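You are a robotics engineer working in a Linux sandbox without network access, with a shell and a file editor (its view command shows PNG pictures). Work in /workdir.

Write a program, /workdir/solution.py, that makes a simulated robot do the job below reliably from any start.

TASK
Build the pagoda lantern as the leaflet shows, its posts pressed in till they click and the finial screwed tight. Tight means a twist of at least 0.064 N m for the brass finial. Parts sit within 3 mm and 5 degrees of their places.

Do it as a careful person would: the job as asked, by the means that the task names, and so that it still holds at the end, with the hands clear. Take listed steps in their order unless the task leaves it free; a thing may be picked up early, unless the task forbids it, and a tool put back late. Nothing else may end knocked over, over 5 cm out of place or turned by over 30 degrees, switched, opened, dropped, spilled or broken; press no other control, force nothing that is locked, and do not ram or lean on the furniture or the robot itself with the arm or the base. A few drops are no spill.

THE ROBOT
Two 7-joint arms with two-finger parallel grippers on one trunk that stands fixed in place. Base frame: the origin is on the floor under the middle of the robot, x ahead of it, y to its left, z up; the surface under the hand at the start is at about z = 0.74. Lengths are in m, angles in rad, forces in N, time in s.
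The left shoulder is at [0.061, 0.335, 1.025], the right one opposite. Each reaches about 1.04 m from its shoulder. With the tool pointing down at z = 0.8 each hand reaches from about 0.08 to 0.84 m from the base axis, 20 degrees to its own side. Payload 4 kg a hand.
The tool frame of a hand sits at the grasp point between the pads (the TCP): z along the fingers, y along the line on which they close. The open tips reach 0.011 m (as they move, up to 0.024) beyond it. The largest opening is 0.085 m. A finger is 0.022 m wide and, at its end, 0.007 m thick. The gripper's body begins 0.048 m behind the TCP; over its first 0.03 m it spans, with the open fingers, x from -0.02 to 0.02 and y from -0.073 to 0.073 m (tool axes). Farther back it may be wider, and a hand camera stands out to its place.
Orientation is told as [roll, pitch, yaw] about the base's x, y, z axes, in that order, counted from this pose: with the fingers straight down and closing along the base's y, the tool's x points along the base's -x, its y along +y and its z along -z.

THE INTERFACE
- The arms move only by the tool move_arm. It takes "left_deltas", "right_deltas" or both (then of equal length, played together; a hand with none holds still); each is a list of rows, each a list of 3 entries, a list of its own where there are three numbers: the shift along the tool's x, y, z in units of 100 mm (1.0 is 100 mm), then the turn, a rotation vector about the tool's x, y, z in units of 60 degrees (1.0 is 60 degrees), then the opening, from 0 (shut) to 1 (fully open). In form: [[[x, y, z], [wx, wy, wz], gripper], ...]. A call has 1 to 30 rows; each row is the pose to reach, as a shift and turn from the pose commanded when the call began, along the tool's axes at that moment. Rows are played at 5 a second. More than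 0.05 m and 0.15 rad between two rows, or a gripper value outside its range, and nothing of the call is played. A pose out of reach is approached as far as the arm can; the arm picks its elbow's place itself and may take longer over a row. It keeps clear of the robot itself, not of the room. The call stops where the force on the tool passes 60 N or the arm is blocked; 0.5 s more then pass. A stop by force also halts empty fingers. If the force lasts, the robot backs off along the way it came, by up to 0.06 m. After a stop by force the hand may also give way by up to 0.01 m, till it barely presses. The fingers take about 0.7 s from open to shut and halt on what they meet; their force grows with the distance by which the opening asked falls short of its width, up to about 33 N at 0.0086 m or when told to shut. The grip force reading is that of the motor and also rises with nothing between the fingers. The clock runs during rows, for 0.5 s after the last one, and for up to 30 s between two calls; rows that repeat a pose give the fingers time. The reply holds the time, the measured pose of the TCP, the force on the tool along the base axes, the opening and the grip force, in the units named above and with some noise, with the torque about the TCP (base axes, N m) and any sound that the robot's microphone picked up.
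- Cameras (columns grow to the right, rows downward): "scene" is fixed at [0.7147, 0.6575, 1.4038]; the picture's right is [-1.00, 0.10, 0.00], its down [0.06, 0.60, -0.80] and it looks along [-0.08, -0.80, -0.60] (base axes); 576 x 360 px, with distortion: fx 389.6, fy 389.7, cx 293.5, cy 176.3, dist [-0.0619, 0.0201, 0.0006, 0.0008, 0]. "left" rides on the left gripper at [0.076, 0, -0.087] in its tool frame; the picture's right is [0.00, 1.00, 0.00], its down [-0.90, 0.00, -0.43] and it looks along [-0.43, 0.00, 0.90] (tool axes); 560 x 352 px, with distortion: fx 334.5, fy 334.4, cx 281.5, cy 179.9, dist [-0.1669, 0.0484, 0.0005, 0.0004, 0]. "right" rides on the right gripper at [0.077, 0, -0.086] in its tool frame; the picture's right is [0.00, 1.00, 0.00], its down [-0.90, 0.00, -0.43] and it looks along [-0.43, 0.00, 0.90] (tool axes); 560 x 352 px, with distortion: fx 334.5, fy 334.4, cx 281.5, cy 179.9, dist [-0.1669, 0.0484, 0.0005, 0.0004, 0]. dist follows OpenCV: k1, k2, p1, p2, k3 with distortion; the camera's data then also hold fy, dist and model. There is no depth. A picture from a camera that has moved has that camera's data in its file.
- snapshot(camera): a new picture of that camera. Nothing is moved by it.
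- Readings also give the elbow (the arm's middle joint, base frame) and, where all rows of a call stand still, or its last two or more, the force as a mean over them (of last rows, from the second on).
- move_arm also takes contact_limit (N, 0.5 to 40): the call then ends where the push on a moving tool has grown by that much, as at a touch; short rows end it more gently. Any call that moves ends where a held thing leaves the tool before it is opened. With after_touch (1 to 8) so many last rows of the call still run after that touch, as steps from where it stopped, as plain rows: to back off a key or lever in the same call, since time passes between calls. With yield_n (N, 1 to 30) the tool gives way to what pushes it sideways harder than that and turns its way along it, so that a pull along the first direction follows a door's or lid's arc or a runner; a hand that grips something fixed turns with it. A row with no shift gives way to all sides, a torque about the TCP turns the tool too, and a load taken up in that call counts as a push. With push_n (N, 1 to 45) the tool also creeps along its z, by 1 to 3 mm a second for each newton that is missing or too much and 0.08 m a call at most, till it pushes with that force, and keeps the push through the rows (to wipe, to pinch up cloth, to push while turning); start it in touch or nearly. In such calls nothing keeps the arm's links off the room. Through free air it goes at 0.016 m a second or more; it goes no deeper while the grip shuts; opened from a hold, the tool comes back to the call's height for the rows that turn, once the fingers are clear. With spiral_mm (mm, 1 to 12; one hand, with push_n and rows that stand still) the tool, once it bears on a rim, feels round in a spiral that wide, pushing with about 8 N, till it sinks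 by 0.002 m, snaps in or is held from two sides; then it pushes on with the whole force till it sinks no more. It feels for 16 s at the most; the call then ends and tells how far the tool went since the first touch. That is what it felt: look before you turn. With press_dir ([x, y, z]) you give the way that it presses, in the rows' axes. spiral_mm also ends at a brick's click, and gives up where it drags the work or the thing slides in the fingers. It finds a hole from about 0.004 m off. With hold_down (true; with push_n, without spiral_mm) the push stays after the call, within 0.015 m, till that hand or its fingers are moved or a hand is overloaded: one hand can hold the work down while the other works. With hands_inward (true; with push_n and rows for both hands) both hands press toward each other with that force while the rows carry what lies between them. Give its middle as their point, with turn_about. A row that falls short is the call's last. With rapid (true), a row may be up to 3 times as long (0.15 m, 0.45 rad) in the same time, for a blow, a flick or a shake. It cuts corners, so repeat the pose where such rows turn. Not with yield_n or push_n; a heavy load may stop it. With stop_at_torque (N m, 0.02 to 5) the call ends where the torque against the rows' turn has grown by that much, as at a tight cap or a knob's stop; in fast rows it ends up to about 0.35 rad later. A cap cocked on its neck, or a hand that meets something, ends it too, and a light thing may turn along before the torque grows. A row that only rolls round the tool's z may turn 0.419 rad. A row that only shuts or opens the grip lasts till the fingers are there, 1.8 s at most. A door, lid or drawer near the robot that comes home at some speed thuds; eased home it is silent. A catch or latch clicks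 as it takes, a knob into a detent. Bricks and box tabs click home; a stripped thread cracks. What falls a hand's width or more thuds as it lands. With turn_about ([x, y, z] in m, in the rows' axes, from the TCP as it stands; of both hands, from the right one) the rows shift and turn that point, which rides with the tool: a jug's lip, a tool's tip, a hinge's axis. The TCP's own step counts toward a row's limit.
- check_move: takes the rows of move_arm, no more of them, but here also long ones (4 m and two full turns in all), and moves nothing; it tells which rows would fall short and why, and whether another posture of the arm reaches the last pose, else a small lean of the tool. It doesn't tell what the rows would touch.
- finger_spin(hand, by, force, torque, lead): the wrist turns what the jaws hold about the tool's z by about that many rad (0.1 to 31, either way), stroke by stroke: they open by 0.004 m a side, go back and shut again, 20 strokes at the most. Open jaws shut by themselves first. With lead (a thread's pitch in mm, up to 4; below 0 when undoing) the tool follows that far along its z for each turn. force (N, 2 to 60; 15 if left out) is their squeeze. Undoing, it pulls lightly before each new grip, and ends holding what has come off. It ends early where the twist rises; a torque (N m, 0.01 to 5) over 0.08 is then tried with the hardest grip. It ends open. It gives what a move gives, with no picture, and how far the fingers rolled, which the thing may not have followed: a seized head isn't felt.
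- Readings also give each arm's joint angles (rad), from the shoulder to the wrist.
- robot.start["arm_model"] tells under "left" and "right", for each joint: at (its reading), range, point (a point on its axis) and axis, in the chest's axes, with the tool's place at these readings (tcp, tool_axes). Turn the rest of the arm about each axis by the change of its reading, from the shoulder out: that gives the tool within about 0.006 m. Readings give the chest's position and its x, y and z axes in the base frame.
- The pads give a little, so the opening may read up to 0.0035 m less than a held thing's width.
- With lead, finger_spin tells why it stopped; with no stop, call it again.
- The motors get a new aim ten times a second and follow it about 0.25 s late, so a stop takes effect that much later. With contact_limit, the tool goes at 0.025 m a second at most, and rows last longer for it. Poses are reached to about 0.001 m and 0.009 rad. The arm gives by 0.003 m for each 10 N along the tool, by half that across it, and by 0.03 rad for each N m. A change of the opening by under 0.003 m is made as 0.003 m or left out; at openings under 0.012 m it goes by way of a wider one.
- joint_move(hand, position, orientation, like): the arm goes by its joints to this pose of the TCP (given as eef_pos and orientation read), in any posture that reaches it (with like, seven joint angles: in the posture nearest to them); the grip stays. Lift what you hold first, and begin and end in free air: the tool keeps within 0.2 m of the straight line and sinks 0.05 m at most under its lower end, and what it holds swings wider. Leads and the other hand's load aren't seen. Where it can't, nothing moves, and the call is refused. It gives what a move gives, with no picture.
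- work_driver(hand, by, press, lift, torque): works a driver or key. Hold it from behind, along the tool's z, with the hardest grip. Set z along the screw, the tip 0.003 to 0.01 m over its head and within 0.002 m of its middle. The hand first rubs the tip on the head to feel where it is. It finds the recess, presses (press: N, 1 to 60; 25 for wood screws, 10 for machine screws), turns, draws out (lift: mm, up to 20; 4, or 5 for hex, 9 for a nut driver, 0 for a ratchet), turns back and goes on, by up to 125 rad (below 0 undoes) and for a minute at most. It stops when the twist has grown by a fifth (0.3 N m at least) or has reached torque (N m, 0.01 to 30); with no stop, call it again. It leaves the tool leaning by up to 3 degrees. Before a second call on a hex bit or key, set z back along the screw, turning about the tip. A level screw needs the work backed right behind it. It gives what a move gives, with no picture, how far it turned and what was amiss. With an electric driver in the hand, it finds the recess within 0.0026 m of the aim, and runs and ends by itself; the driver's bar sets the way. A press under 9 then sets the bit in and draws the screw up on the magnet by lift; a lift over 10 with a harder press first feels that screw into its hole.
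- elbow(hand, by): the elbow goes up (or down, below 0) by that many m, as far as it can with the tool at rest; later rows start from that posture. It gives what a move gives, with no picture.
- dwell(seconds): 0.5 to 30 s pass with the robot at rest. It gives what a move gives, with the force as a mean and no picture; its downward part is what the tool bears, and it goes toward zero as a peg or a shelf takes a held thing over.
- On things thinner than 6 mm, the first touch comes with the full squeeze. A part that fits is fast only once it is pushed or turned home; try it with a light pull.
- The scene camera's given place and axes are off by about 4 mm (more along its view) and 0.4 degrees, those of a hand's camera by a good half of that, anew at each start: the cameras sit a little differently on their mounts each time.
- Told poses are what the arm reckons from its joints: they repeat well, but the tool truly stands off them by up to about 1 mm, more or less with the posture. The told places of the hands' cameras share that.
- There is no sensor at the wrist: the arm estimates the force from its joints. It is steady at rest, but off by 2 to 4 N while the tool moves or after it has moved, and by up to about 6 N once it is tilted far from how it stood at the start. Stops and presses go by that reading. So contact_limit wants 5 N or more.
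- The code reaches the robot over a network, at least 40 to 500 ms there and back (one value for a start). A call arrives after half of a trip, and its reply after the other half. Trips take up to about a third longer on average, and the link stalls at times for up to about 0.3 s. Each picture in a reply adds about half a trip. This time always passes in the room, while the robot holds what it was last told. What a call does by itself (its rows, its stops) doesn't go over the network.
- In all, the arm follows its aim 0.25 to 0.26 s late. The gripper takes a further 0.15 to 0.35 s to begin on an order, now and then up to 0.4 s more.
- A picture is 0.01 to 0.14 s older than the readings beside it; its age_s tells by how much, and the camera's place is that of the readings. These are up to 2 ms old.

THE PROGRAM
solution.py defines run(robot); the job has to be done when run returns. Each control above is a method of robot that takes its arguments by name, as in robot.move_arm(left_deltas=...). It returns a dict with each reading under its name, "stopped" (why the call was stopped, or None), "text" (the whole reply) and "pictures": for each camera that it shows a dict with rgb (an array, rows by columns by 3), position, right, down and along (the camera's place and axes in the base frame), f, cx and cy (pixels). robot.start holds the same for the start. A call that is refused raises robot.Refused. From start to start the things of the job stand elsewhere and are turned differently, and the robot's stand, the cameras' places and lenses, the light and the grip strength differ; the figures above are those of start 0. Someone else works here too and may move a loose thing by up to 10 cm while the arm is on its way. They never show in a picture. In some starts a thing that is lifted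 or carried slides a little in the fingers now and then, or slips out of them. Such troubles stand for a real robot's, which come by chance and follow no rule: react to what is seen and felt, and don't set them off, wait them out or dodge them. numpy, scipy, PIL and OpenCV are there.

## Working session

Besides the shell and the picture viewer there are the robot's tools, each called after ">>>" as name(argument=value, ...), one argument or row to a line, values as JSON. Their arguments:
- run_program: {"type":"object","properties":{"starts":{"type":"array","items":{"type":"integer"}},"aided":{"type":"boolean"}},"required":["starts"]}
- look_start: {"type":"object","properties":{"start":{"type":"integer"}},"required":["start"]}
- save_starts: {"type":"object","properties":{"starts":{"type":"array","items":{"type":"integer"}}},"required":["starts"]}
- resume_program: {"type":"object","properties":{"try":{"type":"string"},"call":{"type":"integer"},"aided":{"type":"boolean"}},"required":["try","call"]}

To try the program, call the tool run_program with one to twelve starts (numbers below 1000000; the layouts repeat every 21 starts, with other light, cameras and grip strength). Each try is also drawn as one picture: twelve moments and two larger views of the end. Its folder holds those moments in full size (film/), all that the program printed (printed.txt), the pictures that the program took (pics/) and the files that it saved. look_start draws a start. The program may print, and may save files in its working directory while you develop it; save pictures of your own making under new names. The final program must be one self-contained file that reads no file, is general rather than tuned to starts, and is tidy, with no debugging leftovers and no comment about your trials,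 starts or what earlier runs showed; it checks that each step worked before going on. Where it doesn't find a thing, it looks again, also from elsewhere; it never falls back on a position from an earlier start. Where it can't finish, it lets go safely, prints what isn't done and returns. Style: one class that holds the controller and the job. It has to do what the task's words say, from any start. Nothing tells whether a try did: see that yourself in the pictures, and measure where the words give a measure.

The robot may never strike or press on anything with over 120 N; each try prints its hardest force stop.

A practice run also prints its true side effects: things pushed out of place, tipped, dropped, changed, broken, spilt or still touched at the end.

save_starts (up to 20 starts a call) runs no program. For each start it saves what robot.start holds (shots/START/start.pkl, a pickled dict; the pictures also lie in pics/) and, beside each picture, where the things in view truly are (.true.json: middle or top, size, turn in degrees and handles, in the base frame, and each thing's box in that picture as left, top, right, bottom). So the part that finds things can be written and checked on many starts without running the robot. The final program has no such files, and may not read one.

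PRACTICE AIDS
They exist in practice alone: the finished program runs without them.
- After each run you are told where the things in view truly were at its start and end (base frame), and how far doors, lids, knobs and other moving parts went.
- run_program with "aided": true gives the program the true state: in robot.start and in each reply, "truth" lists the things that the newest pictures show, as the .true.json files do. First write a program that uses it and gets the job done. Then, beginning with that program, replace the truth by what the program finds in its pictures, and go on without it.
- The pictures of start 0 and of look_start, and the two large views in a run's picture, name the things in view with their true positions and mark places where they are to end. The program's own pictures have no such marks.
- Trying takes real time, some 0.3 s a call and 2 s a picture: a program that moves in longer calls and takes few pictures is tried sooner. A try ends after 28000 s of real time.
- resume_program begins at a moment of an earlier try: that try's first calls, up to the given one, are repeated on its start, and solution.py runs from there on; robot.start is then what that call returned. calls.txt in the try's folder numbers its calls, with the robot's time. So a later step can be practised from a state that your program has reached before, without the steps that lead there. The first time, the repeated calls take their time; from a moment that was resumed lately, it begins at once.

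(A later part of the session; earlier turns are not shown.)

```bash
cd /workdir; cat src/b_arm.py src/c_plan.py
```

```text
class LanternBuilder:
    """The controller of both arms, and the job."""

    def __init__(self, robot):
        self.robot = robot
        self.reading = robot.start
        chest, axes = np.array(robot.start["chest position"]), np.array(robot.start["chest axes"])
        self.shoulder = {hand: chest + robot.start["arm_model"][hand]["point"][1] @ axes for hand in HANDS}
        self.aim = {hand: self.measured(hand) for hand in HANDS}
        self.opening = {hand: FULL_OPENING for hand in HANDS}
        self.rig, self.mount, self.balance = {}, {}, {}
        self.reach = REACH
        self.held = None
        self.clicked = False
        self.things = kit()
        self.plinth = self.things[0]
        self.clutter = np.full(MAP_SIZE, TABLE + 0.13, np.float32)
        self.bare = None

    # ---------------------------------------------------------------- moving the arms

    def call(self, control, **arguments):
        """Uses a control of the robot, keeps its readings and tells whether it was stopped."""
        self.reading = {**self.reading, **getattr(self.robot, control)(**arguments)}
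        self.clicked |= bool(re.search("heard:.*(snap|click)", self.reading["text"]))
        return bool(self.reading["stopped"])

    def measured(self, hand):
        roll, pitch, yaw = self.reading[hand + "_orientation"]
        return pose(*self.reading[hand + "_eef_pos"], yaw, -pitch, roll) @ tool(yaw=np.pi)

    def bearing(self, hand, frame):
        x, y = frame[:2, 3] - self.shoulder[hand][:2]
        return np.arctan2(y, x)

    def nearest_hand(self, thing):
        return min(HANDS, key=lambda hand: np.linalg.norm(thing.pose[:3, 3] - self.shoulder[hand]))

    def line(self, hand, start, end, step=0.04, turn_step=0.135):
        """Poses from start to end, turning the way round that keeps the wrist off its stop."""
        first, last = (tool_numbers(frame, self.bearing(hand, frame)) for frame in (start, end))
        change = last - first
        turn = np.hypot(change[3], np.linalg.norm(change[4:])) + 0.5 * min(abs(change[3]), abs(change[5]))
        count = int(max(np.linalg.norm(change[:3]) / step, turn / turn_step)) + 1
        return tool(*(first + change * np.linspace(0, 1, count + 1)[1:, None]).T)

    def play(self, hand, poses, **options):
        """Moves through the poses and tells whether it was stopped on the way."""
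        for first in range(0, len(poses), 20):
            part = np.array(poses[first:first + 20])
            rows = [[(10 * step[:3, 3]).tolist(),
                     (Rotation.from_matrix(step[:3, :3]).as_rotvec() * 3 / np.pi).tolist(),
                     self.opening[hand] / FULL_OPENING] for step in np.linalg.inv(self.aim[hand]) @ part]
            stopped = self.call("move_arm", **{hand + "_deltas": rows}, **options)
            stopped = stopped or "out of reach" in self.reading["text"]
            self.aim[hand] = self.measured(hand) if stopped or "push_n" in options else part[-1]
            self.check_hold()
            if stopped:
                return True
        return False

    def check_hold(self):
        """Makes sure that a held thing is still there; one that isn't is first looked for where it came from."""
        held = self.held
        if held and self.reading[held.hand + "_opening"] < 0.35 * held.rule.width:
            held.thing.last_held = self.measured(held.hand)[:2, 3]
            held.thing.pose, held.thing.holder, self.held = held.origin, held.holder, None
            raise Setback(f"the {held.thing.kind} slipped out of the fingers")

    def trim(self, hand, share):
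        """In free air, takes a share of the tool's error for a slip in the reckoning of its aim."""
        aim = tool_numbers(self.aim[hand])
        self.aim[hand] = tool(*(aim + share * (tool_numbers(self.measured(hand), aim[3]) - aim)))

    def fly(self, hand, poses):
        """Moves through poses that lie in free air."""
        if self.play(hand, poses):
            raise Setback(f"the {hand} hand was stopped on its way")
        self.trim(hand, 0.6)

    def move(self, hand, target, step=0.025):
        self.fly(hand, self.line(hand, self.aim[hand], target, step))

    def feel(self, hand, target, limit=6.0, step=0.004):
        """Moves straight until it touches something, and tells whether it did."""
        return self.play(hand, self.line(hand, self.aim[hand], target, step), contact_limit=limit)

    def push(self, hand, force, rows, **options):
        """Pushes straight down with a force for the time of so many rows."""
        down = (-self.aim[hand][2, :3]).tolist()
        self.play(hand, [self.aim[hand]] * rows, push_n=force, press_dir=down, **options)

    def jaws(self, hand, opening):
        """Sets the jaws, waits for them and tells the width between them."""
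        if opening != self.opening[hand]:
            self.opening[hand] = opening
            self.play(hand, [self.aim[hand]] * 3)
        return self.reading[hand + "_opening"]

    def swing(self, hand, target):
        """Goes by the joints into a posture with the elbow up and the wrist in mid range."""
        angles = Rotation.from_matrix((target @ tool(yaw=np.pi))[:3, :3]).as_euler("xyz")
        self.call("joint_move", hand=hand, position=target[:3, 3].tolist(), orientation=angles.tolist(),
                  like=[0.0, 0.5, -0.2, 1.5, 0.1, 1.0, 0.0])
        self.aim[hand] = self.measured(hand)

    def rest_pose(self, hand):
        return tool(0.5, 1.35 * self.shoulder[hand][1], 1.03, 0.0, 0.2)

    def rest(self, hand):
        if distance(self.aim[hand], self.rest_pose(hand)) > 0.05:
            self.fly(hand, self.route(hand, self.aim[hand], self.rest_pose(hand), self.things))

    def twisted(self, hand):
        """Whether the elbow has drifted far out or the wrist has turned over."""
        angles = self.reading[hand + "_joint angles"]
        return abs(angles[2]) > 1.45 or abs(angles[4]) > 1.9 or angles[5] < -0.05

    def unwind(self, hand):
        """Rises well clear of the table and swings back into a good posture."""
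        high = raised(self.rest_pose(hand), 0.1)
        self.play(hand, self.line(hand, self.aim[hand], raised(self.aim[hand], high[2, 3] - self.aim[hand][2, 3])))
        self.swing(hand, high)

    def travel(self, hand, target, opening=None):
        """Goes over everything on the table to the target, or as near above it as is clear, and sets the jaws."""
        self.rest(HANDS[hand == "left"])
        others = [thing for thing in self.things if not (self.held and thing is self.held.thing)]
        for _ in range(2):
            if self.twisted(hand):
                self.unwind(hand)
            self.fly(hand, self.route(hand, self.aim[hand], target, others, self.held, opening))
            if not self.twisted(hand):
                break
        if opening is not None:
            self.jaws(hand, opening)

    # ---------------------------------------------------------------- planning

    def strain(self, hand, tools, least_bend=0.2):
        """How awkward each pose of the tool is for an arm; infinite where it is out of reach."""
        x, y, z, point = np.moveaxis(tools[..., :3, :], -1, 0)
        span = point - WRIST * z - self.shoulder[hand]
        reach, along = np.linalg.norm(span, axis=-1), unit(span)
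        down = unit(along * along[..., 2:] - UP)
        cosine = np.clip((FOREARM ** 2 + reach ** 2 - UPPER_ARM ** 2) / (2 * FOREARM * reach), -1, 1)[..., None]
        forearm = cosine * along + np.sqrt(1 - cosine ** 2) * down
        bend = np.arccos(np.clip((forearm * z).sum(-1), -1, 1))
        roll = np.arctan2((forearm * y).sum(-1), (forearm * x).sum(-1))
        level = np.cross(along, down)
        twist = np.arctan2((z * level).sum(-1), (z * np.cross(level, forearm)).sum(-1))
        lean, side = np.arcsin(np.clip(x[..., 2], -1, 1)), np.arcsin(np.clip(y[..., 2], -1, 1))
        cost = ((np.maximum(reach - 0.68, 0) / 0.04) ** 2 + (np.maximum(reach - 0.722, 0) / 0.002) ** 2
                + (roll / 2.2) ** 2 + (twist / 1.5) ** 2 + (np.maximum(0.8 - bend, 0) / 0.4) ** 2
                + ((lean - 0.2) / 0.5) ** 2 + (side / 0.1) ** 2)
        possible = ((reach < self.reach) & (reach > 0.32) & (bend > least_bend) & (bend < 1.92) & (abs(roll) < 2.6)
                    & (abs(twist) < 1.9) & (z[..., 2] < -0.45) & (lean > -0.66) & (abs(side) < 0.2))
        return np.where(possible, cost, np.inf)

    def heights(self, things):
        """The map of how high things stand on the table."""
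        heights = self.clutter.copy()
        solids = [placed(thing.pose, box_points(box)) for thing in things for box in BOXES[thing.kind]]
        for corners in sorted(solids, key=lambda corners: corners[:, 2].max()):
            cells = np.round((corners[:, 1::-1] - MAP_CORNER[::-1]) / CELL * 16).astype(np.int32)
            cv2.fillConvexPoly(heights, cv2.convexHull(cells), float(corners[:, 2].max()), shift=4)
        return np.maximum(heights, self.clutter)

    @staticmethod
    def padded(heights, margin):
        """A map of heights that has grown by a margin to all sides."""
        size = 2 * int(margin / CELL) + 1
        return cv2.dilate(heights, np.ones((size, size), np.uint8)) + margin

    @staticmethod
    def headroom(tools, points, heights):
        """How far the tool could sink from each pose before one of the points meets the map."""
        spots = placed(tools.astype(np.float32), points.astype(np.float32))
        return (spots[..., 2] - look_up(heights, spots)).min(-1)

    def crowding(self, tools, opening, things):
        """The cost of standing so near to the things; infinite where the hand would touch them."""
        fingers, body = hand_points(opening)
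        heights = self.heights(things)
        cost = np.zeros(len(tools))
        for margin, price in ((0.0025, np.inf), (0.005, 2.0), (0.009, 1.0)):
            fine, wide = self.padded(heights, margin), self.padded(heights, margin + 0.004)
            fine[fine < TABLE + margin + 0.001] = TABLE + 0.002
            open_yet = np.flatnonzero(cost == 0)
            for part in np.array_split(open_yet, len(open_yet) // 2000 + 1):
                near = np.minimum(self.headroom(tools[part], fingers, fine), self.headroom(tools[part], body, wide))
                cost[part[near < 0]] = price
        return cost

    def arch(self, hand, start, end, points, heights):
        """Poses that lead from the start to above the end, no higher than the points need to clear the map."""
        ground = np.concatenate([[start], self.line(hand, start, end, 0.008, 0.045)])
        needed = ground[:, 2, 3] - np.minimum(self.headroom(ground, points, heights), 0)
        ramps = 0.012 * abs(np.subtract.outer(*[np.arange(len(ground))] * 2))
        needed = (needed - ramps).max(1)
        needed = np.minimum(np.maximum.accumulate(needed), np.maximum.accumulate(needed[::-1])[::-1])
        top = raised(ground, needed - ground[:, 2, 3])
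        final = raised(end, max(-self.headroom(end, points, heights), 0))
        return np.array([*self.line(hand, start, top[0], 0.02), *top[:-1:3], top[-1],
                         *self.line(hand, top[-1], final, 0.025)])

    def route(self, hand, start, end, things, held=None, opening=None):
        """Poses that lead over all things to above the end, by a detour where the arm needs one."""
        heights = self.padded(self.heights(things), 0.013)
        if held:
            boxes = [placed(np.linalg.inv(held.grip), box_points(box, 5)) for box in BOXES[held.thing.kind]]
            points, heights = np.vstack([*hand_points(held.rule.gap), *boxes]), heights + held.rule.slide
        else:
            points = np.vstack(hand_points(self.opening[hand]) + hand_points(opening or self.opening[hand]))
        direct = self.arch(hand, start, end, points, heights)
        if np.isfinite(self.strain(hand, direct)).all():
            return direct
        for share, lean in ((0.5, 0.4), (0.0, 0.4), (1.0, 0.4)):
            between = start + share * (end - start)
            stop = tool(*between[:2, 3], max(start[2, 3], end[2, 3]), self.bearing(hand, between), lean)
            first = self.arch(hand, start, stop, points, heights)
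            detour = np.concatenate([first, self.arch(hand, first[-1], end, points, heights)])
            if np.isfinite(self.strain(hand, detour)).all():
                return detour
        return direct

    @staticmethod
    def grips(kind, rule, stance):
        """Poses of the tool that would hold a thing that stands or lies like this, in the thing's frame.

        The plinth is held by the flats of its ring; a lying post may also be held crosswise anywhere down its length.
        """
        ways = (np.arange(rule.ways) + (0.5 if kind == "plinth" else 0.0)) * 2 * np.pi / rule.ways
        if rule.by_ends:
            ways, sides, shifts, skews = np.meshgrid(ways, [-np.pi / 2, np.pi / 2], [-0.006, 0.0, 0.006], rule.skews)
            frames = (tool(z=rule.height, yaw=ways, side=sides) @ pose(shifts, yaw=skews)).reshape(-1, 4, 4)
        else:
            downs = np.arange(0.0, 0.09, 0.0135) if kind == "post" and not upright(stance) else [0.0]
            ways, leans, downs = np.meshgrid(ways, np.arange(-31, 32) / 10, downs)
            frames = tool(z=rule.height - downs, yaw=ways, lean=leans)[(downs == 0) | (abs(np.sin(leans)) > 0.8)]
        points, tip = stance @ frames, fingertip(rule.width)
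        ahead, aside, along = points[:, 2, :3].T
        points = points[(ahead > -0.6) & (abs(aside) < 0.2) & (along < -np.cos(rule.lean))]
        tools = points @ pose(z=rule.depth - tip)
        lowest = placed(tools, box_points((PAD, rule.gap / 2 + 0.007, tip, tip)))[..., 2].min(-1)
        foot = stance[2, 3] if upright(stance) else points[:, 2, 3] - GRIPS[kind].width / 2
        tools[:, 2, 3] += np.maximum(foot + rule.floor - lowest, 0)
        return np.linalg.inv(stance) @ tools

    def handling(self, rule, poses, grips, things):
        """The cost of holding a thing among others and lifting it off, for each hand, pose of the thing and grip."""
        tools = poses[:, None] @ grips
        cost = np.array([self.strain(hand, tools) + self.strain(hand, raised(tools, rule.lift)) for hand in HANDS]) / 2
        usable = np.isfinite(cost).any(0)
        cost[:, usable] += self.crowding(tools[usable], rule.gap, things)
        return cost

    def onward(self, kind, poses, goals, later, things):
        """The least cost of moving a thing from each of these poses to a goal, with the goal's later cost."""
        if not len(poses) or not len(goals):
            return np.full(len(poses), np.inf)
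        rule = GRIPS[kind]
        grips = self.grips(kind, rule, poses[0])
        putting = (self.handling(rule, goals, grips, things) + later[:, None]).min(1)
        usable = np.isfinite(putting).any(0)
        cost = self.handling(rule, poses, grips[usable], things) + putting[:, None, usable]
        return cost.min((0, 2), initial=np.inf)

    def plan(self, choices, goals, things, later=None):
        """The easiest way to take one of the choices to one of the goals, or None."""
        holds = [(thing, table[thing.kind]) for table in (GRIPS, OTHER_GRIPS) for thing in choices
                 if thing.kind in table]
        options = []
        for thing, rule in holds:
            others = [other for other in things if other is not thing]
            grips = self.grips(thing.kind, rule, thing.pose)
            taking = self.handling(rule, thing.pose[None], grips, others)
            usable = np.isfinite(taking).any((0, 1))
            grips = grips[usable]
            cost = taking[..., usable] + self.handling(rule, goals, grips, others) + rule.price
            if later is not None:
                cost += later[:, None]
            for index in np.argsort(cost, axis=None)[:min(60, np.isfinite(cost).sum())]:
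                hand, goal, grip = np.unravel_index(index, cost.shape)
                options.append(Record(cost=cost[hand, goal, grip], hand=HANDS[hand], thing=thing, others=others,
                                      goal=goal, grip=grips[grip], rule=rule))
        for plan in sorted(options, key=lambda option: option.cost):
            take, put = plan.thing.pose @ plan.grip, goals[plan.goal] @ plan.grip
            if np.isfinite(self.strain(plan.hand, self.route(plan.hand, take, put, plan.others, plan))).all():
                return plan
        return None

    def easiest(self, tools, things=None):
        """The hand, and the pose among these, that suit best for work with shut fingers."""
        crowded = 0.0 if things is None else self.crowding(tools, 0.0, things)
        costs = np.array([self.strain(hand, raised(tools, 0.02)) + crowded for hand in HANDS])
        if not np.isfinite(costs).any():
            raise Setback("a place is out of reach")
        hand, index = np.unravel_index(costs.argmin(), costs.shape)
        return HANDS[hand], tools[index]

    @staticmethod
    def loose(kind, things):
        """The things of a kind that are not on the plinth, which is the first of all things."""
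        return [thing for thing in things if thing.kind == kind and thing.holder is not things[0]]

    def free_seats(self, kind, things):
        """The seats of a kind that are still empty, in the plinth's frame."""
        plinth = things[0]
        taken = [thing.pose for thing in things if thing.kind == kind and thing.holder is plinth]
        return [seat for seat in seats(kind) if all(distance(plinth.pose @ seat[0], other) > 0.02 for other in taken)]

    def next_plan(self, parts, things):
        """The way to fill the hardest free seat that one of these like parts can fill at one go, or None."""
        kind, plans = parts[0].kind, []
        choices = [part for part in parts if upright(part.pose) or kind == "post"]
        for seat in self.free_seats(kind, things):
            plan = self.plan(choices, things[0].pose @ seat, things)
            if plan:
                plans.append(Record(**vars(plan), seat=seat[plan.goal]))
        return max(plans, key=lambda plan: plan.cost, default=None)

    def rehearse(self, place):
        """Plans the lantern with its plinth at a place: the hardest step's cost, and all things after it."""
        planner = copy(self)
        things, hardest, planner.reach = deepcopy(self.things), 0.0, REACH - SPARE_REACH
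        things[0].pose = place
        for kind in ("post", "votive", "pane", "roof"):
            for thing in self.loose(kind, things):
                plan = Record(thing=thing, seat=seats(kind)[0][0], cost=0.0)
                if kind in ("post", "pane"):
                    plan = planner.next_plan(self.loose(kind, things), things)
                if plan is None:
                    return np.inf, things
                plan.thing.pose, plan.thing.holder, hardest = place @ plan.seat, things[0], max(hardest, plan.cost)
        return hardest, things

    def plinth_places(self):
        """Clear places near the plinth, those first from which its sides are easiest to reach."""
        plinth = self.plinth
        shifts = [(0.0, 0.0)] + [(r * np.cos(a), r * np.sin(a)) for r in (0.015, 0.03, 0.044, 0.07, 0.1)
                                 for a in np.arange(12) * np.pi / 6]
        moves = np.array([(*shift, turn) for shift in shifts for turn in (0, -0.15, 0.15, -0.3, 0.3, -0.45, 0.45)])
        places = pose(moves[:, 0], moves[:, 1]) @ plinth.pose @ pose(yaw=moves[:, 2])
        size = np.hypot(moves[:, 0], moves[:, 1])
        cost = 15 * size + 10 * (size > 0.045) + abs(moves[:, 2])
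        grips = tool(z=GRIPS["pane"].height + 0.13, lean=np.arange(7) / 10)
        cost += np.max([np.min([self.strain(hand, places[:, None, None] @ seat[:, None] @ grips).min((1, 2))
                                for hand in HANDS], 0) for seat in seats("pane")], 0)
        others = self.heights([thing for thing in self.things if thing is not plinth])
        outline = box_points(BOXES["plinth"][0], 15)
        for margin, price in ((0.02, 0.5), (0.006, np.inf)):
            cost[self.headroom(places, outline, self.padded(others, margin)) < -margin - 0.002] += price
        return places[np.argsort(cost)[:np.isfinite(cost).sum()]]

    def spots(self, things, count=14):
        """Points of the bare table with much room round them, and not far from the robot or the plinth."""
        free = self.bare & (self.heights(things) <= TABLE)
        room = cv2.distanceTransform(np.pad(free, 1).astype(np.uint8), cv2.DIST_L2, 5)[1:-1, 1:-1] * CELL
        points = MAP_CORNER + CELL * np.dstack(np.indices(MAP_SIZE))
        stretch = np.min([np.linalg.norm(points - self.shoulder[hand][:2], axis=-1) for hand in HANDS], 0) - 0.68
        detour = np.linalg.norm(points - self.plinth.pose[:2, 3], axis=-1) - 0.4
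        score = np.minimum(room, 0.08) - 0.5 * np.maximum(stretch, 0) - 0.2 * np.maximum(detour, 0)
        score[room < 0.035] = -np.inf
        spots = []
        while len(spots) < count and np.isfinite(score).any():
            spots.append(points[np.unravel_index(score.argmax(), MAP_SIZE)])
            score[np.linalg.norm(points - spots[-1], axis=-1) < 0.03] = -np.inf
        if not spots:
            raise Setback("there is no room on the table")
        return np.array(spots)

    def stopovers(self, thing, goals, others):
        """Poses on the table by way of which a thing can get to the goals among others, and the cost from each."""
        around = others + [other for other in self.things if other is not thing]
        x, y = self.spots(around).T[:, :, None]
        floor = self.padded(self.heights(around), 0.008)

        def spread(stance):
            poses = (pose(x, y, 0.0, np.arange(16) * np.pi / 8) @ stance).reshape(-1, 4, 4)
            return poses, self.headroom(poses, box_points(BOXES[thing.kind][0], 9), floor) > -0.018

        def usable(poses, clear, cost):
            keep = clear & np.isfinite(cost)
            return poses[keep], cost[keep] + STOPOVER

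        poses, cost = goals, np.zeros(len(goals))
        if thing.kind not in ("post", "pane"):
            standing, clear = spread(pose(z=TABLE))
            alike = 16 if GRIPS[thing.kind].ways > 4 else 1
            onward = np.repeat(self.onward(thing.kind, standing[::alike], poses, cost, others), alike)
            poses, cost = usable(standing, clear, onward)
        if not upright(thing.pose):
            lying, clear = spread(stances(thing.kind)[-1])
            lying, further = usable(lying, clear, self.onward(thing.kind, lying, poses, cost, others))
            poses, cost = np.concatenate([poses, lying]), np.concatenate([cost, further])
        return poses[cost > 0], cost[cost > 0]
```

```bash
cd /workdir; cat src/d1_fit.py src/d2_find.py src/d3_fallen.py
```

```text
    # ---------------------------------------------------------------- fitting shapes to pictures

    def look(self, hand):
        """Takes a picture with a hand's camera; a held thing is taken to have moved along with that camera."""
        self.call("snapshot", camera=hand)
        picture = self.reading["pictures"][hand]
        lens = np.array([[picture["f"], 0, picture["cx"]], [0, picture["fy"], picture["cy"]], [0, 0, 1]])
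        view = Record(hand=hand, rgb=picture["rgb"].astype(np.float32), told=told_camera(picture), lens=lens,
                      distortion=np.array(picture["dist"], float), opening=self.reading[hand + "_opening"],
                      tool=self.measured(hand))
        if self.held:
            self.held.thing.pose = view.told @ self.rig[hand] @ np.linalg.inv(self.held.grip)
            self.held.grip = np.linalg.inv(self.held.thing.pose) @ view.tool
        self.rig[hand] = np.linalg.inv(view.told) @ view.tool
        return view

    def camera(self, view):
        return view.told @ self.mount[view.hand]

    def sample(self, view, pixels):
        """The picture's colours at pixels, balanced so that the table is grey."""
        columns, rows = np.moveaxis(pixels.astype(np.float32), -1, 0)
        colours = cv2.remap(view.rgb, columns, rows, cv2.INTER_LINEAR, borderMode=cv2.BORDER_REPLICATE)
        return colours * self.balance[view.hand]

    def scene(self, view, things):
        """The bodies in a picture: the given things, then all others, then the hand."""
        others = [other for other in self.things if not any(other is thing for thing in things)]
        return [(thing.pose, SHAPES[thing.kind]) for thing in things + others] + [(view.tool, hand_shape(view.opening))]

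    def outline(self, view, things):
        """Points on the things' visible outlines, with their pixels, normals and the colours on both sides."""
        camera, points, tangents, inner = self.camera(view), [], [], []
        for thing in things:
            for piece in SHAPES[thing.kind]:
                corners = placed(thing.pose, piece.points)
                local = (corners - camera[:3, 3]) @ camera[:3, :3]
                if piece.sharp and local[:, 2].min() > 0.02:
                    flat = (local[:, :2] / local[:, 2:] * view.lens[0, 0]).astype(np.float32)
                    ring = cv2.convexHull(flat, returnPoints=False).ravel()
                    ring = np.append(ring, ring[0])
                    lengths = np.append(0, np.cumsum(np.linalg.norm(np.diff(flat[ring], axis=0), axis=1)))
                    side, share = np.divmod(np.interp(np.arange(1, lengths[-1], 3), lengths, range(len(ring))), 1)
                    start, end = corners[ring[side.astype(int)]], corners[ring[side.astype(int) + 1]]
                    points += list(start + share[:, None] * (end - start))
                    tangents += list(unit(end - start))
                    inner += [piece.colour] * len(side)
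        points, tangents, inner = np.reshape(points, (-1, 3)), np.reshape(tangents, (-1, 3)), np.array(inner, "U5")
        pixels = project(view, camera, points)
        normals = unit(project(view, camera, points + 1e-4 * tangents) - pixels) @ [[0, -1], [1, 0]]
        shown = np.flatnonzero(((pixels > 3) & (pixels < np.array(view.rgb.shape[1::-1]) - 4)).all(1))
        outer = inner.copy()
        if len(shown):
            probes = pixels[shown] + np.array([-1.6, 0.3, 2.0])[:, None, None] * normals[shown]
            hits = cast(camera[:3, 3], rays_through(view, camera, probes), self.scene(view, things))
            owner, colour, depth = (hit.reshape(3, -1) for hit in hits)
            outer[shown] = colour[2]
            far = np.linalg.norm(points[shown] - camera[:3, 3], axis=1)
            shown = shown[(owner[0] < len(things)) & (colour[0] == inner[shown]) & (depth[0] > far - 0.03)
                          & (colour[1:] != inner[shown]).all(0) & (colour != "hand").all(0)]
        return Record(points=points[shown], pixels=pixels[shown], normals=normals[shown],
                      inner=inner[shown], outer=outer[shown])

    def edges(self, view, things, reach):
        """Looks across the things' outlines, as far as the reach, for the edges that the picture has."""
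        marks = self.outline(view, things)
        marks.found = np.zeros(len(marks.points), bool)
        if not len(marks.points):
            return marks
        far = np.linalg.norm(marks.points.mean(0) - view.told[:3, 3])
        span = max(reach * view.lens[0, 0] / far, 2.0)
        steps = np.arange(-span - 1.5, span + 1.51, 0.25)
        lines = marks.pixels[:, None] + steps[:, None] * marks.normals[:, None]
        along = marks.normals[:, None, ::-1] * (1, -1)
        colours = sum(self.sample(view, lines + shift * along) for shift in (-1, 0, 1)) / 3
        change = np.zeros(colours[:, 12:, 0].shape)
        for names, sign in ((marks.inner, 1), (marks.outer, -1)):
            for name in set(names):
                like = likeness(colours[names == name], name or "table")
                change[names == name] += np.maximum(sign * (like[:, :-12] - like[:, 12:]), 0)
        slope = 4 * np.linalg.norm(gaussian_filter1d(colours, 2.4, axis=1, order=1), axis=-1)[:, 6:-6]
        peak = (slope[:, 1:-1] >= slope[:, :-2]) & (slope[:, 1:-1] > slope[:, 2:])
        strength = peak * (slope * np.minimum(change, 1))[:, 1:-1]
        best = (strength / (1 + (steps[7:-7] / span) ** 2)).argmax(1)
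        before, at, after = (np.take_along_axis(slope, best[:, None] + step, 1)[:, 0] for step in range(3))
        offsets = steps[best + 7] + 0.125 * (before - after) / np.minimum(before - 2 * at + after, -1e-6)
        marks.pixels = marks.pixels + offsets[:, None] * marks.normals
        marks.found = strength[np.arange(len(best)), best] > 4
        return marks

    def fit(self, thing, views, slack, reach=0.008, mount_slack=0.0):
        """Moves a thing and what it holds till their outlines lie on the pictures' edges; tells the share that does.

        The slack says how freely it shifts along, and turns about, the base's axes; the mount's slack says
        the same of the camera of the first view.
        """
        things = self.group(thing)
        hand, scales = views[0].hand, np.concatenate([slack, mount_slack * np.ones(6)])
        for share in (1, 0.6, 0.3, 0.1, 0.05):
            marks = [self.edges(view, things, share * reach) for view in views]
            pivot = pose(*middle(thing))

            def errors(change):
                motion, mount = pivot @ nudge(change[:6]) @ np.linalg.inv(pivot), nudge(change[6:])
                return np.concatenate([((project(view, self.camera(view) @ mount, placed(motion, mark.points))
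                                         - mark.pixels) * mark.normals).sum(1)[mark.found]
                                       for view, mark in zip(views, marks)])

            start, step = errors(np.zeros(12)), np.zeros(12)
            slopes = np.column_stack([(errors(0.01 * change) - start) / 0.01 for change in np.diag(scales)])
            for width in np.geomspace(max(2 * np.abs(start).mean() if len(start) else 0, 0.5), 0.4 + share, 8):
                weighted = slopes.T / (1 + ((start + slopes @ step) / width) ** 2)
                step = np.linalg.solve(weighted @ slopes + np.eye(12), -weighted @ start)
            left = errors(step * scales)
            self.put(thing, pivot @ nudge((step * scales)[:6]) @ np.linalg.inv(pivot) @ thing.pose)
            self.mount[hand] = self.mount[hand] @ nudge((step * scales)[6:])
        return (abs(left) < 1).sum() / max(sum(len(mark.found) for mark in marks), 20)

    def best_fit(self, thing, starts, views, slack, reach):
        """Fits a single part from each of several poses, leaves it at the best fit and tells that one's share."""
        fits = []
        for start in starts:
            thing.pose = start
            fits.append((self.fit(thing, views, slack, reach), thing.pose))
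        share, thing.pose = max(fits, key=lambda fit: fit[0])
        return share

    # ---------------------------------------------------------------- finding the things

    def group(self, thing):
        return [thing] + [other for other in self.things if other.holder is thing]

    def put(self, thing, where):
        motion = where @ np.linalg.inv(thing.pose)
        for member in self.group(thing):
            member.pose = motion @ member.pose

    def evidence(self, views, colour, height):
        """For each picture, how far every other cell of the map looks like a material, and which it shows."""
        likes, shown = [], []
        for view in views:
            camera = self.camera(view)
            pixels = project(view, camera, MAP_POINTS + height * UP)
            fingers = project(view, camera, placed(view.tool, np.array([[PAD, 0, fingertip(view.opening)]])))
            likes.append(likeness(self.sample(view, pixels), colour))
            shown.append(((pixels > 0) & (pixels < (view.rgb.shape[1] - 1, fingers[0, 1] - 2))).all(-1))
        return np.array(likes) * shown, np.array(shown)

    def matches(self, thing, stance, views):
        """The places at which the pictures have the colours of a thing in that stance, with their scores."""
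        half = int(np.linalg.norm(placed(stance, box_points(BOXES[thing.kind][0]))[:, :2], axis=1).max() / 2 / CELL) + 4
        x, y = np.mgrid[-half:half + 1, -half:half + 1] * 2 * CELL
        bodies = [(stance @ np.linalg.inv(thing.pose) @ member.pose, SHAPES[member.kind])
                  for member in self.group(thing) if member.kind != "pane"]
        rays = unit(np.stack([x, y, 0 * x + TABLE - 20], -1)).reshape(-1, 3)
        owner, colour, depth = (hits.reshape(x.shape) for hits in cast(20 * UP, rays, bodies))
        height = 20 - np.minimum(depth, 20)
        patches = [(colour == name) & (height // 0.012 == level) for name in COLOURS
                   for level in np.unique(height[colour == name] // 0.012)]
        total = sum(np.sqrt(patch.sum()) for patch in patches)
        rim = binary_dilation(owner >= 0, iterations=3) & ~binary_dilation(owner >= 0)
        layers = [(colour[patch][0], height[patch].mean(), patch / np.sqrt(patch.sum()) / total)
                  for patch in sorted(patches, key=np.sum)]
        layers += [(*layers[-1][:2], -0.5 * rim / rim.sum()), ("table", TABLE, 0.4 * rim / rim.sum())]
        yaws = np.arange(64) * np.pi / 32
        scores = np.zeros((len(yaws), *MAP_POINTS.shape[:2]), np.float32)
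        for name, level, weights in layers:
            likes, shown = self.evidence(views, name, level)
            mean = (likes.sum(0) / (shown.sum(0) + 0.3)).astype(np.float32)
            for score, yaw in zip(scores, yaws):
                turn = cv2.getRotationMatrix2D((half, half), np.degrees(yaw), 1)
                score += cv2.filter2D(mean, -1, cv2.warpAffine(weights, turn, x.shape))
        peaks = (scores > 0.45) & (scores == maximum_filter(scores, (25, 9, 9), mode="wrap"))
        return [(scores[way, row, column], pose(*MAP_POINTS[row, column, :2], 0.0, yaws[way] + turn) @ stance)
                for way, row, column in np.argwhere(peaks) for turn in ([0.0] if upright(stance) else [0.0, -0.5, 0.5])]

    def locate(self, thing, views, slack=ON_TABLE, reach=0.008, least=0.5):
        """Refines a thing's pose, and tells whether the pictures show it there; if not, its pose stays."""
        before = thing.pose
        if self.fit(thing, views, slack, reach) > least:
            return True
        self.put(thing, before)
        return False

    def find(self, thing, views):
        """Searches the whole table for a thing that is broad enough to stand out; tells whether it was found."""
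        if thing.kind in ("post", "pane"):
            return False
        matches = [match for stance in stances(thing.kind) for match in self.matches(thing, stance, views)]
        tried, best, share = [], thing.pose, 0.0
        for _, where in sorted(matches, key=lambda match: -match[0]):
            repeated = upright(where) and any(upright(other) and distance(where, other) < 0.012 for other in tried)
            if share < 0.75 and len(tried) < 60 and not repeated:
                tried.append(where)
                self.put(thing, where)
                fitting = self.fit(thing, views, ON_TABLE, min(max(BOXES[thing.kind][0]) / 4, 0.024))
                if fitting > share:
                    best, share = thing.pose, fitting
        self.put(thing, best)
        return share > 0.6

    def confirm(self, thing, view):
        """Makes sure from a close view that a thing is where it was, and refines its pose."""
        if not self.locate(thing.holder or thing, [view]):
            raise Setback(f"the {(thing.holder or thing).kind} is no longer where it was")
        if thing.holder and not self.locate(thing, [view], IN_PLACE, 0.003, 0.4):
            thing.holder = None
            raise Setback(f"the {thing.kind} is not in its place")

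    def view_of(self, hand, thing, yaw=0.0, lean=0.44):
        """Looks at a thing from nearby, with the hand turned and leaning as nearly like this as it can."""
        yaws, leans = (a.ravel() for a in np.meshgrid(np.arange(-13, 14) / 10, np.arange(-4, 18) / 20))
        targets = tool(*middle(thing), self.bearing(hand, thing.pose) + yaws, leans) @ pose(0.002, 0.0, -0.175)
        cost = 0.1 * self.strain(hand, raised(targets, 0.02), 0.55) + (yaws - yaw) ** 2 + 4 * (leans - lean) ** 2
        if not np.isfinite(cost).any():
            raise Setback(f"the {thing.kind} is out of reach")
        self.travel(hand, targets[cost.argmin()], FULL_OPENING)
        return self.look(hand)

    def views_round(self, hand, thing):
        return [self.view_of(hand, thing, *way) for way in ((-1.3, 0.25), (0.0, 0.7), (0.0, -0.1), (1.3, 0.25))]

    def overview(self, attempt):
        """Pictures of the whole table from above, taken from other places at each attempt."""
        shift = 0.03 * min(attempt, 1) * np.array([np.cos(2.4 * attempt), np.sin(2.4 * attempt)])
        views = []
        for hand in sorted(HANDS, key=lambda hand: -distance(self.aim[hand], self.rest_pose(hand))):
            for spot in ((0.5, 0.1), (0.66, 0.1), (0.66, 0.32), (0.5, 0.32)):
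                x, y = spot + shift
                self.travel(hand, tool(x, y * np.sign(self.shoulder[hand][1]), 1.08, 0.0, 0.5), FULL_OPENING)
                views.append(self.look(hand))
        return views

    def calibrate(self, views):
        """Finds each camera's colour cast from the table, and how it truly sits from views round the plinth."""
        for hand in HANDS:
            colours = np.concatenate([view.rgb[:200:4, ::4].reshape(-1, 3) for view in views if view.hand == hand])
            greys = colours[(colours.max(1) < 1.35 * colours.min(1)) & (colours.min(1) > 80)]
            self.balance[hand], self.mount[hand] = 160 / np.median(greys, 0), np.eye(4)
        matches = self.matches(self.plinth, pose(z=TABLE), views)
        if not matches:
            raise Setback("the plinth is not to be seen")
        self.plinth.pose = max(matches, key=lambda match: match[0])[1]
        for hand in (views[-1].hand, views[0].hand):
            own = [view for view in views if view.hand == hand] + self.views_round(hand, self.plinth)
            if self.fit(self.plinth, own, ON_TABLE, 0.012, ON_MOUNT) < 0.6:
                raise Setback("the plinth is no longer where it was")

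    def map_table(self, views):
        """Maps where the table is bare, and gives a height to all else on it that doesn't belong to the job."""
        self.clutter = np.full(MAP_SIZE, TABLE, np.float32)
        known = self.padded(self.heights(self.things), 0.012)[::2, ::2] > TABLE + 0.013
        grey = self.evidence(views, "table", TABLE)[0].max(0) > 0.5
        patches = label(binary_opening(grey | known, iterations=3))[0]
        table = patches == np.bincount(patches.ravel())[1:].argmax() + 1
        foreign = binary_opening(np.maximum.accumulate(table & ~known) & ~table, iterations=3)
        heights = foreign * np.minimum(0.05 + 1.2 * CELL * distance_transform_edt(foreign), 0.15)
        self.clutter += np.kron(heights, np.ones((2, 2)))
        self.bare = np.kron(table, np.ones((2, 2))) > 0

    def seek(self, thing, views):
        """Looks for a thing where it was, then where it may have fallen, then all over; tells whether it was found."""
        if thing.holder and (thing.holder is self.plinth or thing.last_held is None):
            return True
        before = thing.pose
        if self.locate(thing, views, IN_PLACE if thing.holder else ON_TABLE):
            return True
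        if self.recover(thing, views) or self.find(thing, views):
            thing.holder = None
            return True
        self.put(thing, before)
        return False

    def survey(self, attempt):
        """Looks the table over, and finds every thing that isn't where it was."""
        views = self.overview(attempt)
        if self.bare is None:
            self.calibrate(views)
        missing = [thing.kind for thing in self.things if not self.seek(thing, views)]
        if self.bare is None or not missing:
            self.map_table(views)
        if missing:
            raise Setback(f"the {missing[0]} is not to be seen")

    # ---------------------------------------------------------------- finding a part that has fallen

    def surplus(self, thing, view):
        """A picture that is 1 where it has a thing's colour, 0 where something else accounts for that, else -1."""
        colour = SHAPES[thing.kind][0].colour
        covered = {name: np.zeros(view.rgb.shape[:2], np.uint8) for name in (colour, "hand")}
        for frame, solids in self.scene(view, [thing])[1:]:
            for piece in solids:
                if piece.colour in covered:
                    pixels = project(view, self.camera(view), placed(frame, piece.points)).round().astype(np.int32)
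                    cv2.fillConvexPoly(covered[piece.colour], cv2.convexHull(pixels), 1)
        picture = 2 * likeness(view.rgb * self.balance[view.hand], colour) - 1
        picture = np.minimum(picture, ~binary_dilation(covered[colour], iterations=2))
        return np.where(covered["hand"], 0, picture).astype(np.float32)

    def search(self, thing, views):
        """The resting pose, near where a thing was last held, in which it best covers the surplus of its colour."""
        pictures, random = [self.surplus(thing, view) for view in views], np.random.default_rng(0)
        ground = self.heights([other for other in self.things if other is not thing])
        body = solid("", np.vstack([piece.points for piece in SHAPES[thing.kind]]))
        points = random.uniform(body.points.min(0), body.points.max(0), (500, 3))
        points = points[(points @ body.planes[:, :3].T + body.planes[:, 3]).max(1) < 0][:100]
        centre = points.mean(0)
        points -= centre

        def seen(spots):
            for view, picture in zip(views, pictures):
                pixels = project(view, self.camera(view), spots).astype(np.float32)
                yield cv2.remap(picture, pixels, None, cv2.INTER_LINEAR), pixels - pixels.mean(1, keepdims=True)

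        def scores(poses):
            cover = sum(values.mean(1) * np.sqrt(abs(np.linalg.det(pixels.transpose(0, 2, 1) @ pixels)))
                        for values, pixels in seen(placed(poses, points)))
            return cover * (1 - 20 * np.minimum(abs(self.headroom(poses, points, ground)), 0.02))

        floor = MAP_POINTS[np.linalg.norm(MAP_POINTS[..., :2] - thing.last_held, axis=-1) < SCATTER]
        spots = floor + (TABLE + np.arange(1, 28)[:, None, None] * 0.008) * UP
        seeds = spots.reshape(-1, 3)[np.argsort(-sum(values for values, _ in seen(spots)), axis=None)[:200]]
        yaw, roll = random.uniform(0, 2 * np.pi, (2, 6000))
        lean = np.clip(random.uniform(-1, 2, 6000), 0, 1) * np.pi / 2
        poses = pose(*random.choice(seeds, 6000).T, yaw, lean) @ pose(*random.choice(points, 6000).T, roll)
        sizes = np.outer(np.linspace(0, 1, 20), np.repeat([0.01, 0.25], 3))
        for spread in np.geomspace(1, 0.05, 12):
            best = poses[np.argsort(-scores(poses))[:100]]
            steps = spread * sizes * random.normal(size=(100, 20, 6))
            poses = (best[:, None] @ pose(*np.moveaxis(steps, -1, 0))).reshape(-1, 4, 4)
        return best[0] @ pose(*-centre)

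    def pin_down(self, thing, views):
        """Fits a roughly placed thing either end up, and tells the share of its outline that the pictures show.

        The votive's ends look alike; its top is taken to point up, or away from where it fell.
        """
        away = middle(thing) - (*thing.last_held, TABLE - 0.05)
        ends = sorted([thing.pose, thing.pose @ pose(z=BOXES[thing.kind][0][3], lean=np.pi)],
                      key=lambda end: -end[:3, 2] @ away)[:1 if thing.kind == "votive" else 2]
        starts = [end @ pose(yaw=roll) for end in ends for roll in (0.0, 0.5, 1.0)]
        share, best = self.best_fit(thing, starts, views, ANYHOW, 0.01), thing.pose
        if upright(best):
            thing.pose = pose(*best[:3, 3], yaw_of(best))
            if not self.locate(thing, views, SLIDING, least=share - 0.05):
                thing.pose = best
        else:
            thing.pose = pose(*best[:3, 3], np.arctan2(-best[1, 2], -best[0, 2]), np.arccos(best[2, 2]))
        return share

    def recover(self, thing, views):
        """Looks for a part round where it was last held, however it lies, and tells whether it was found."""
        if thing.last_held is None or thing.kind in ("plinth", "pane"):
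            return False
        thing.pose = self.search(thing, views)
        return (self.pin_down(thing, views) > 0.4
                and self.pin_down(thing, views + self.views_round(self.nearest_hand(thing), thing)) > 0.6)
```

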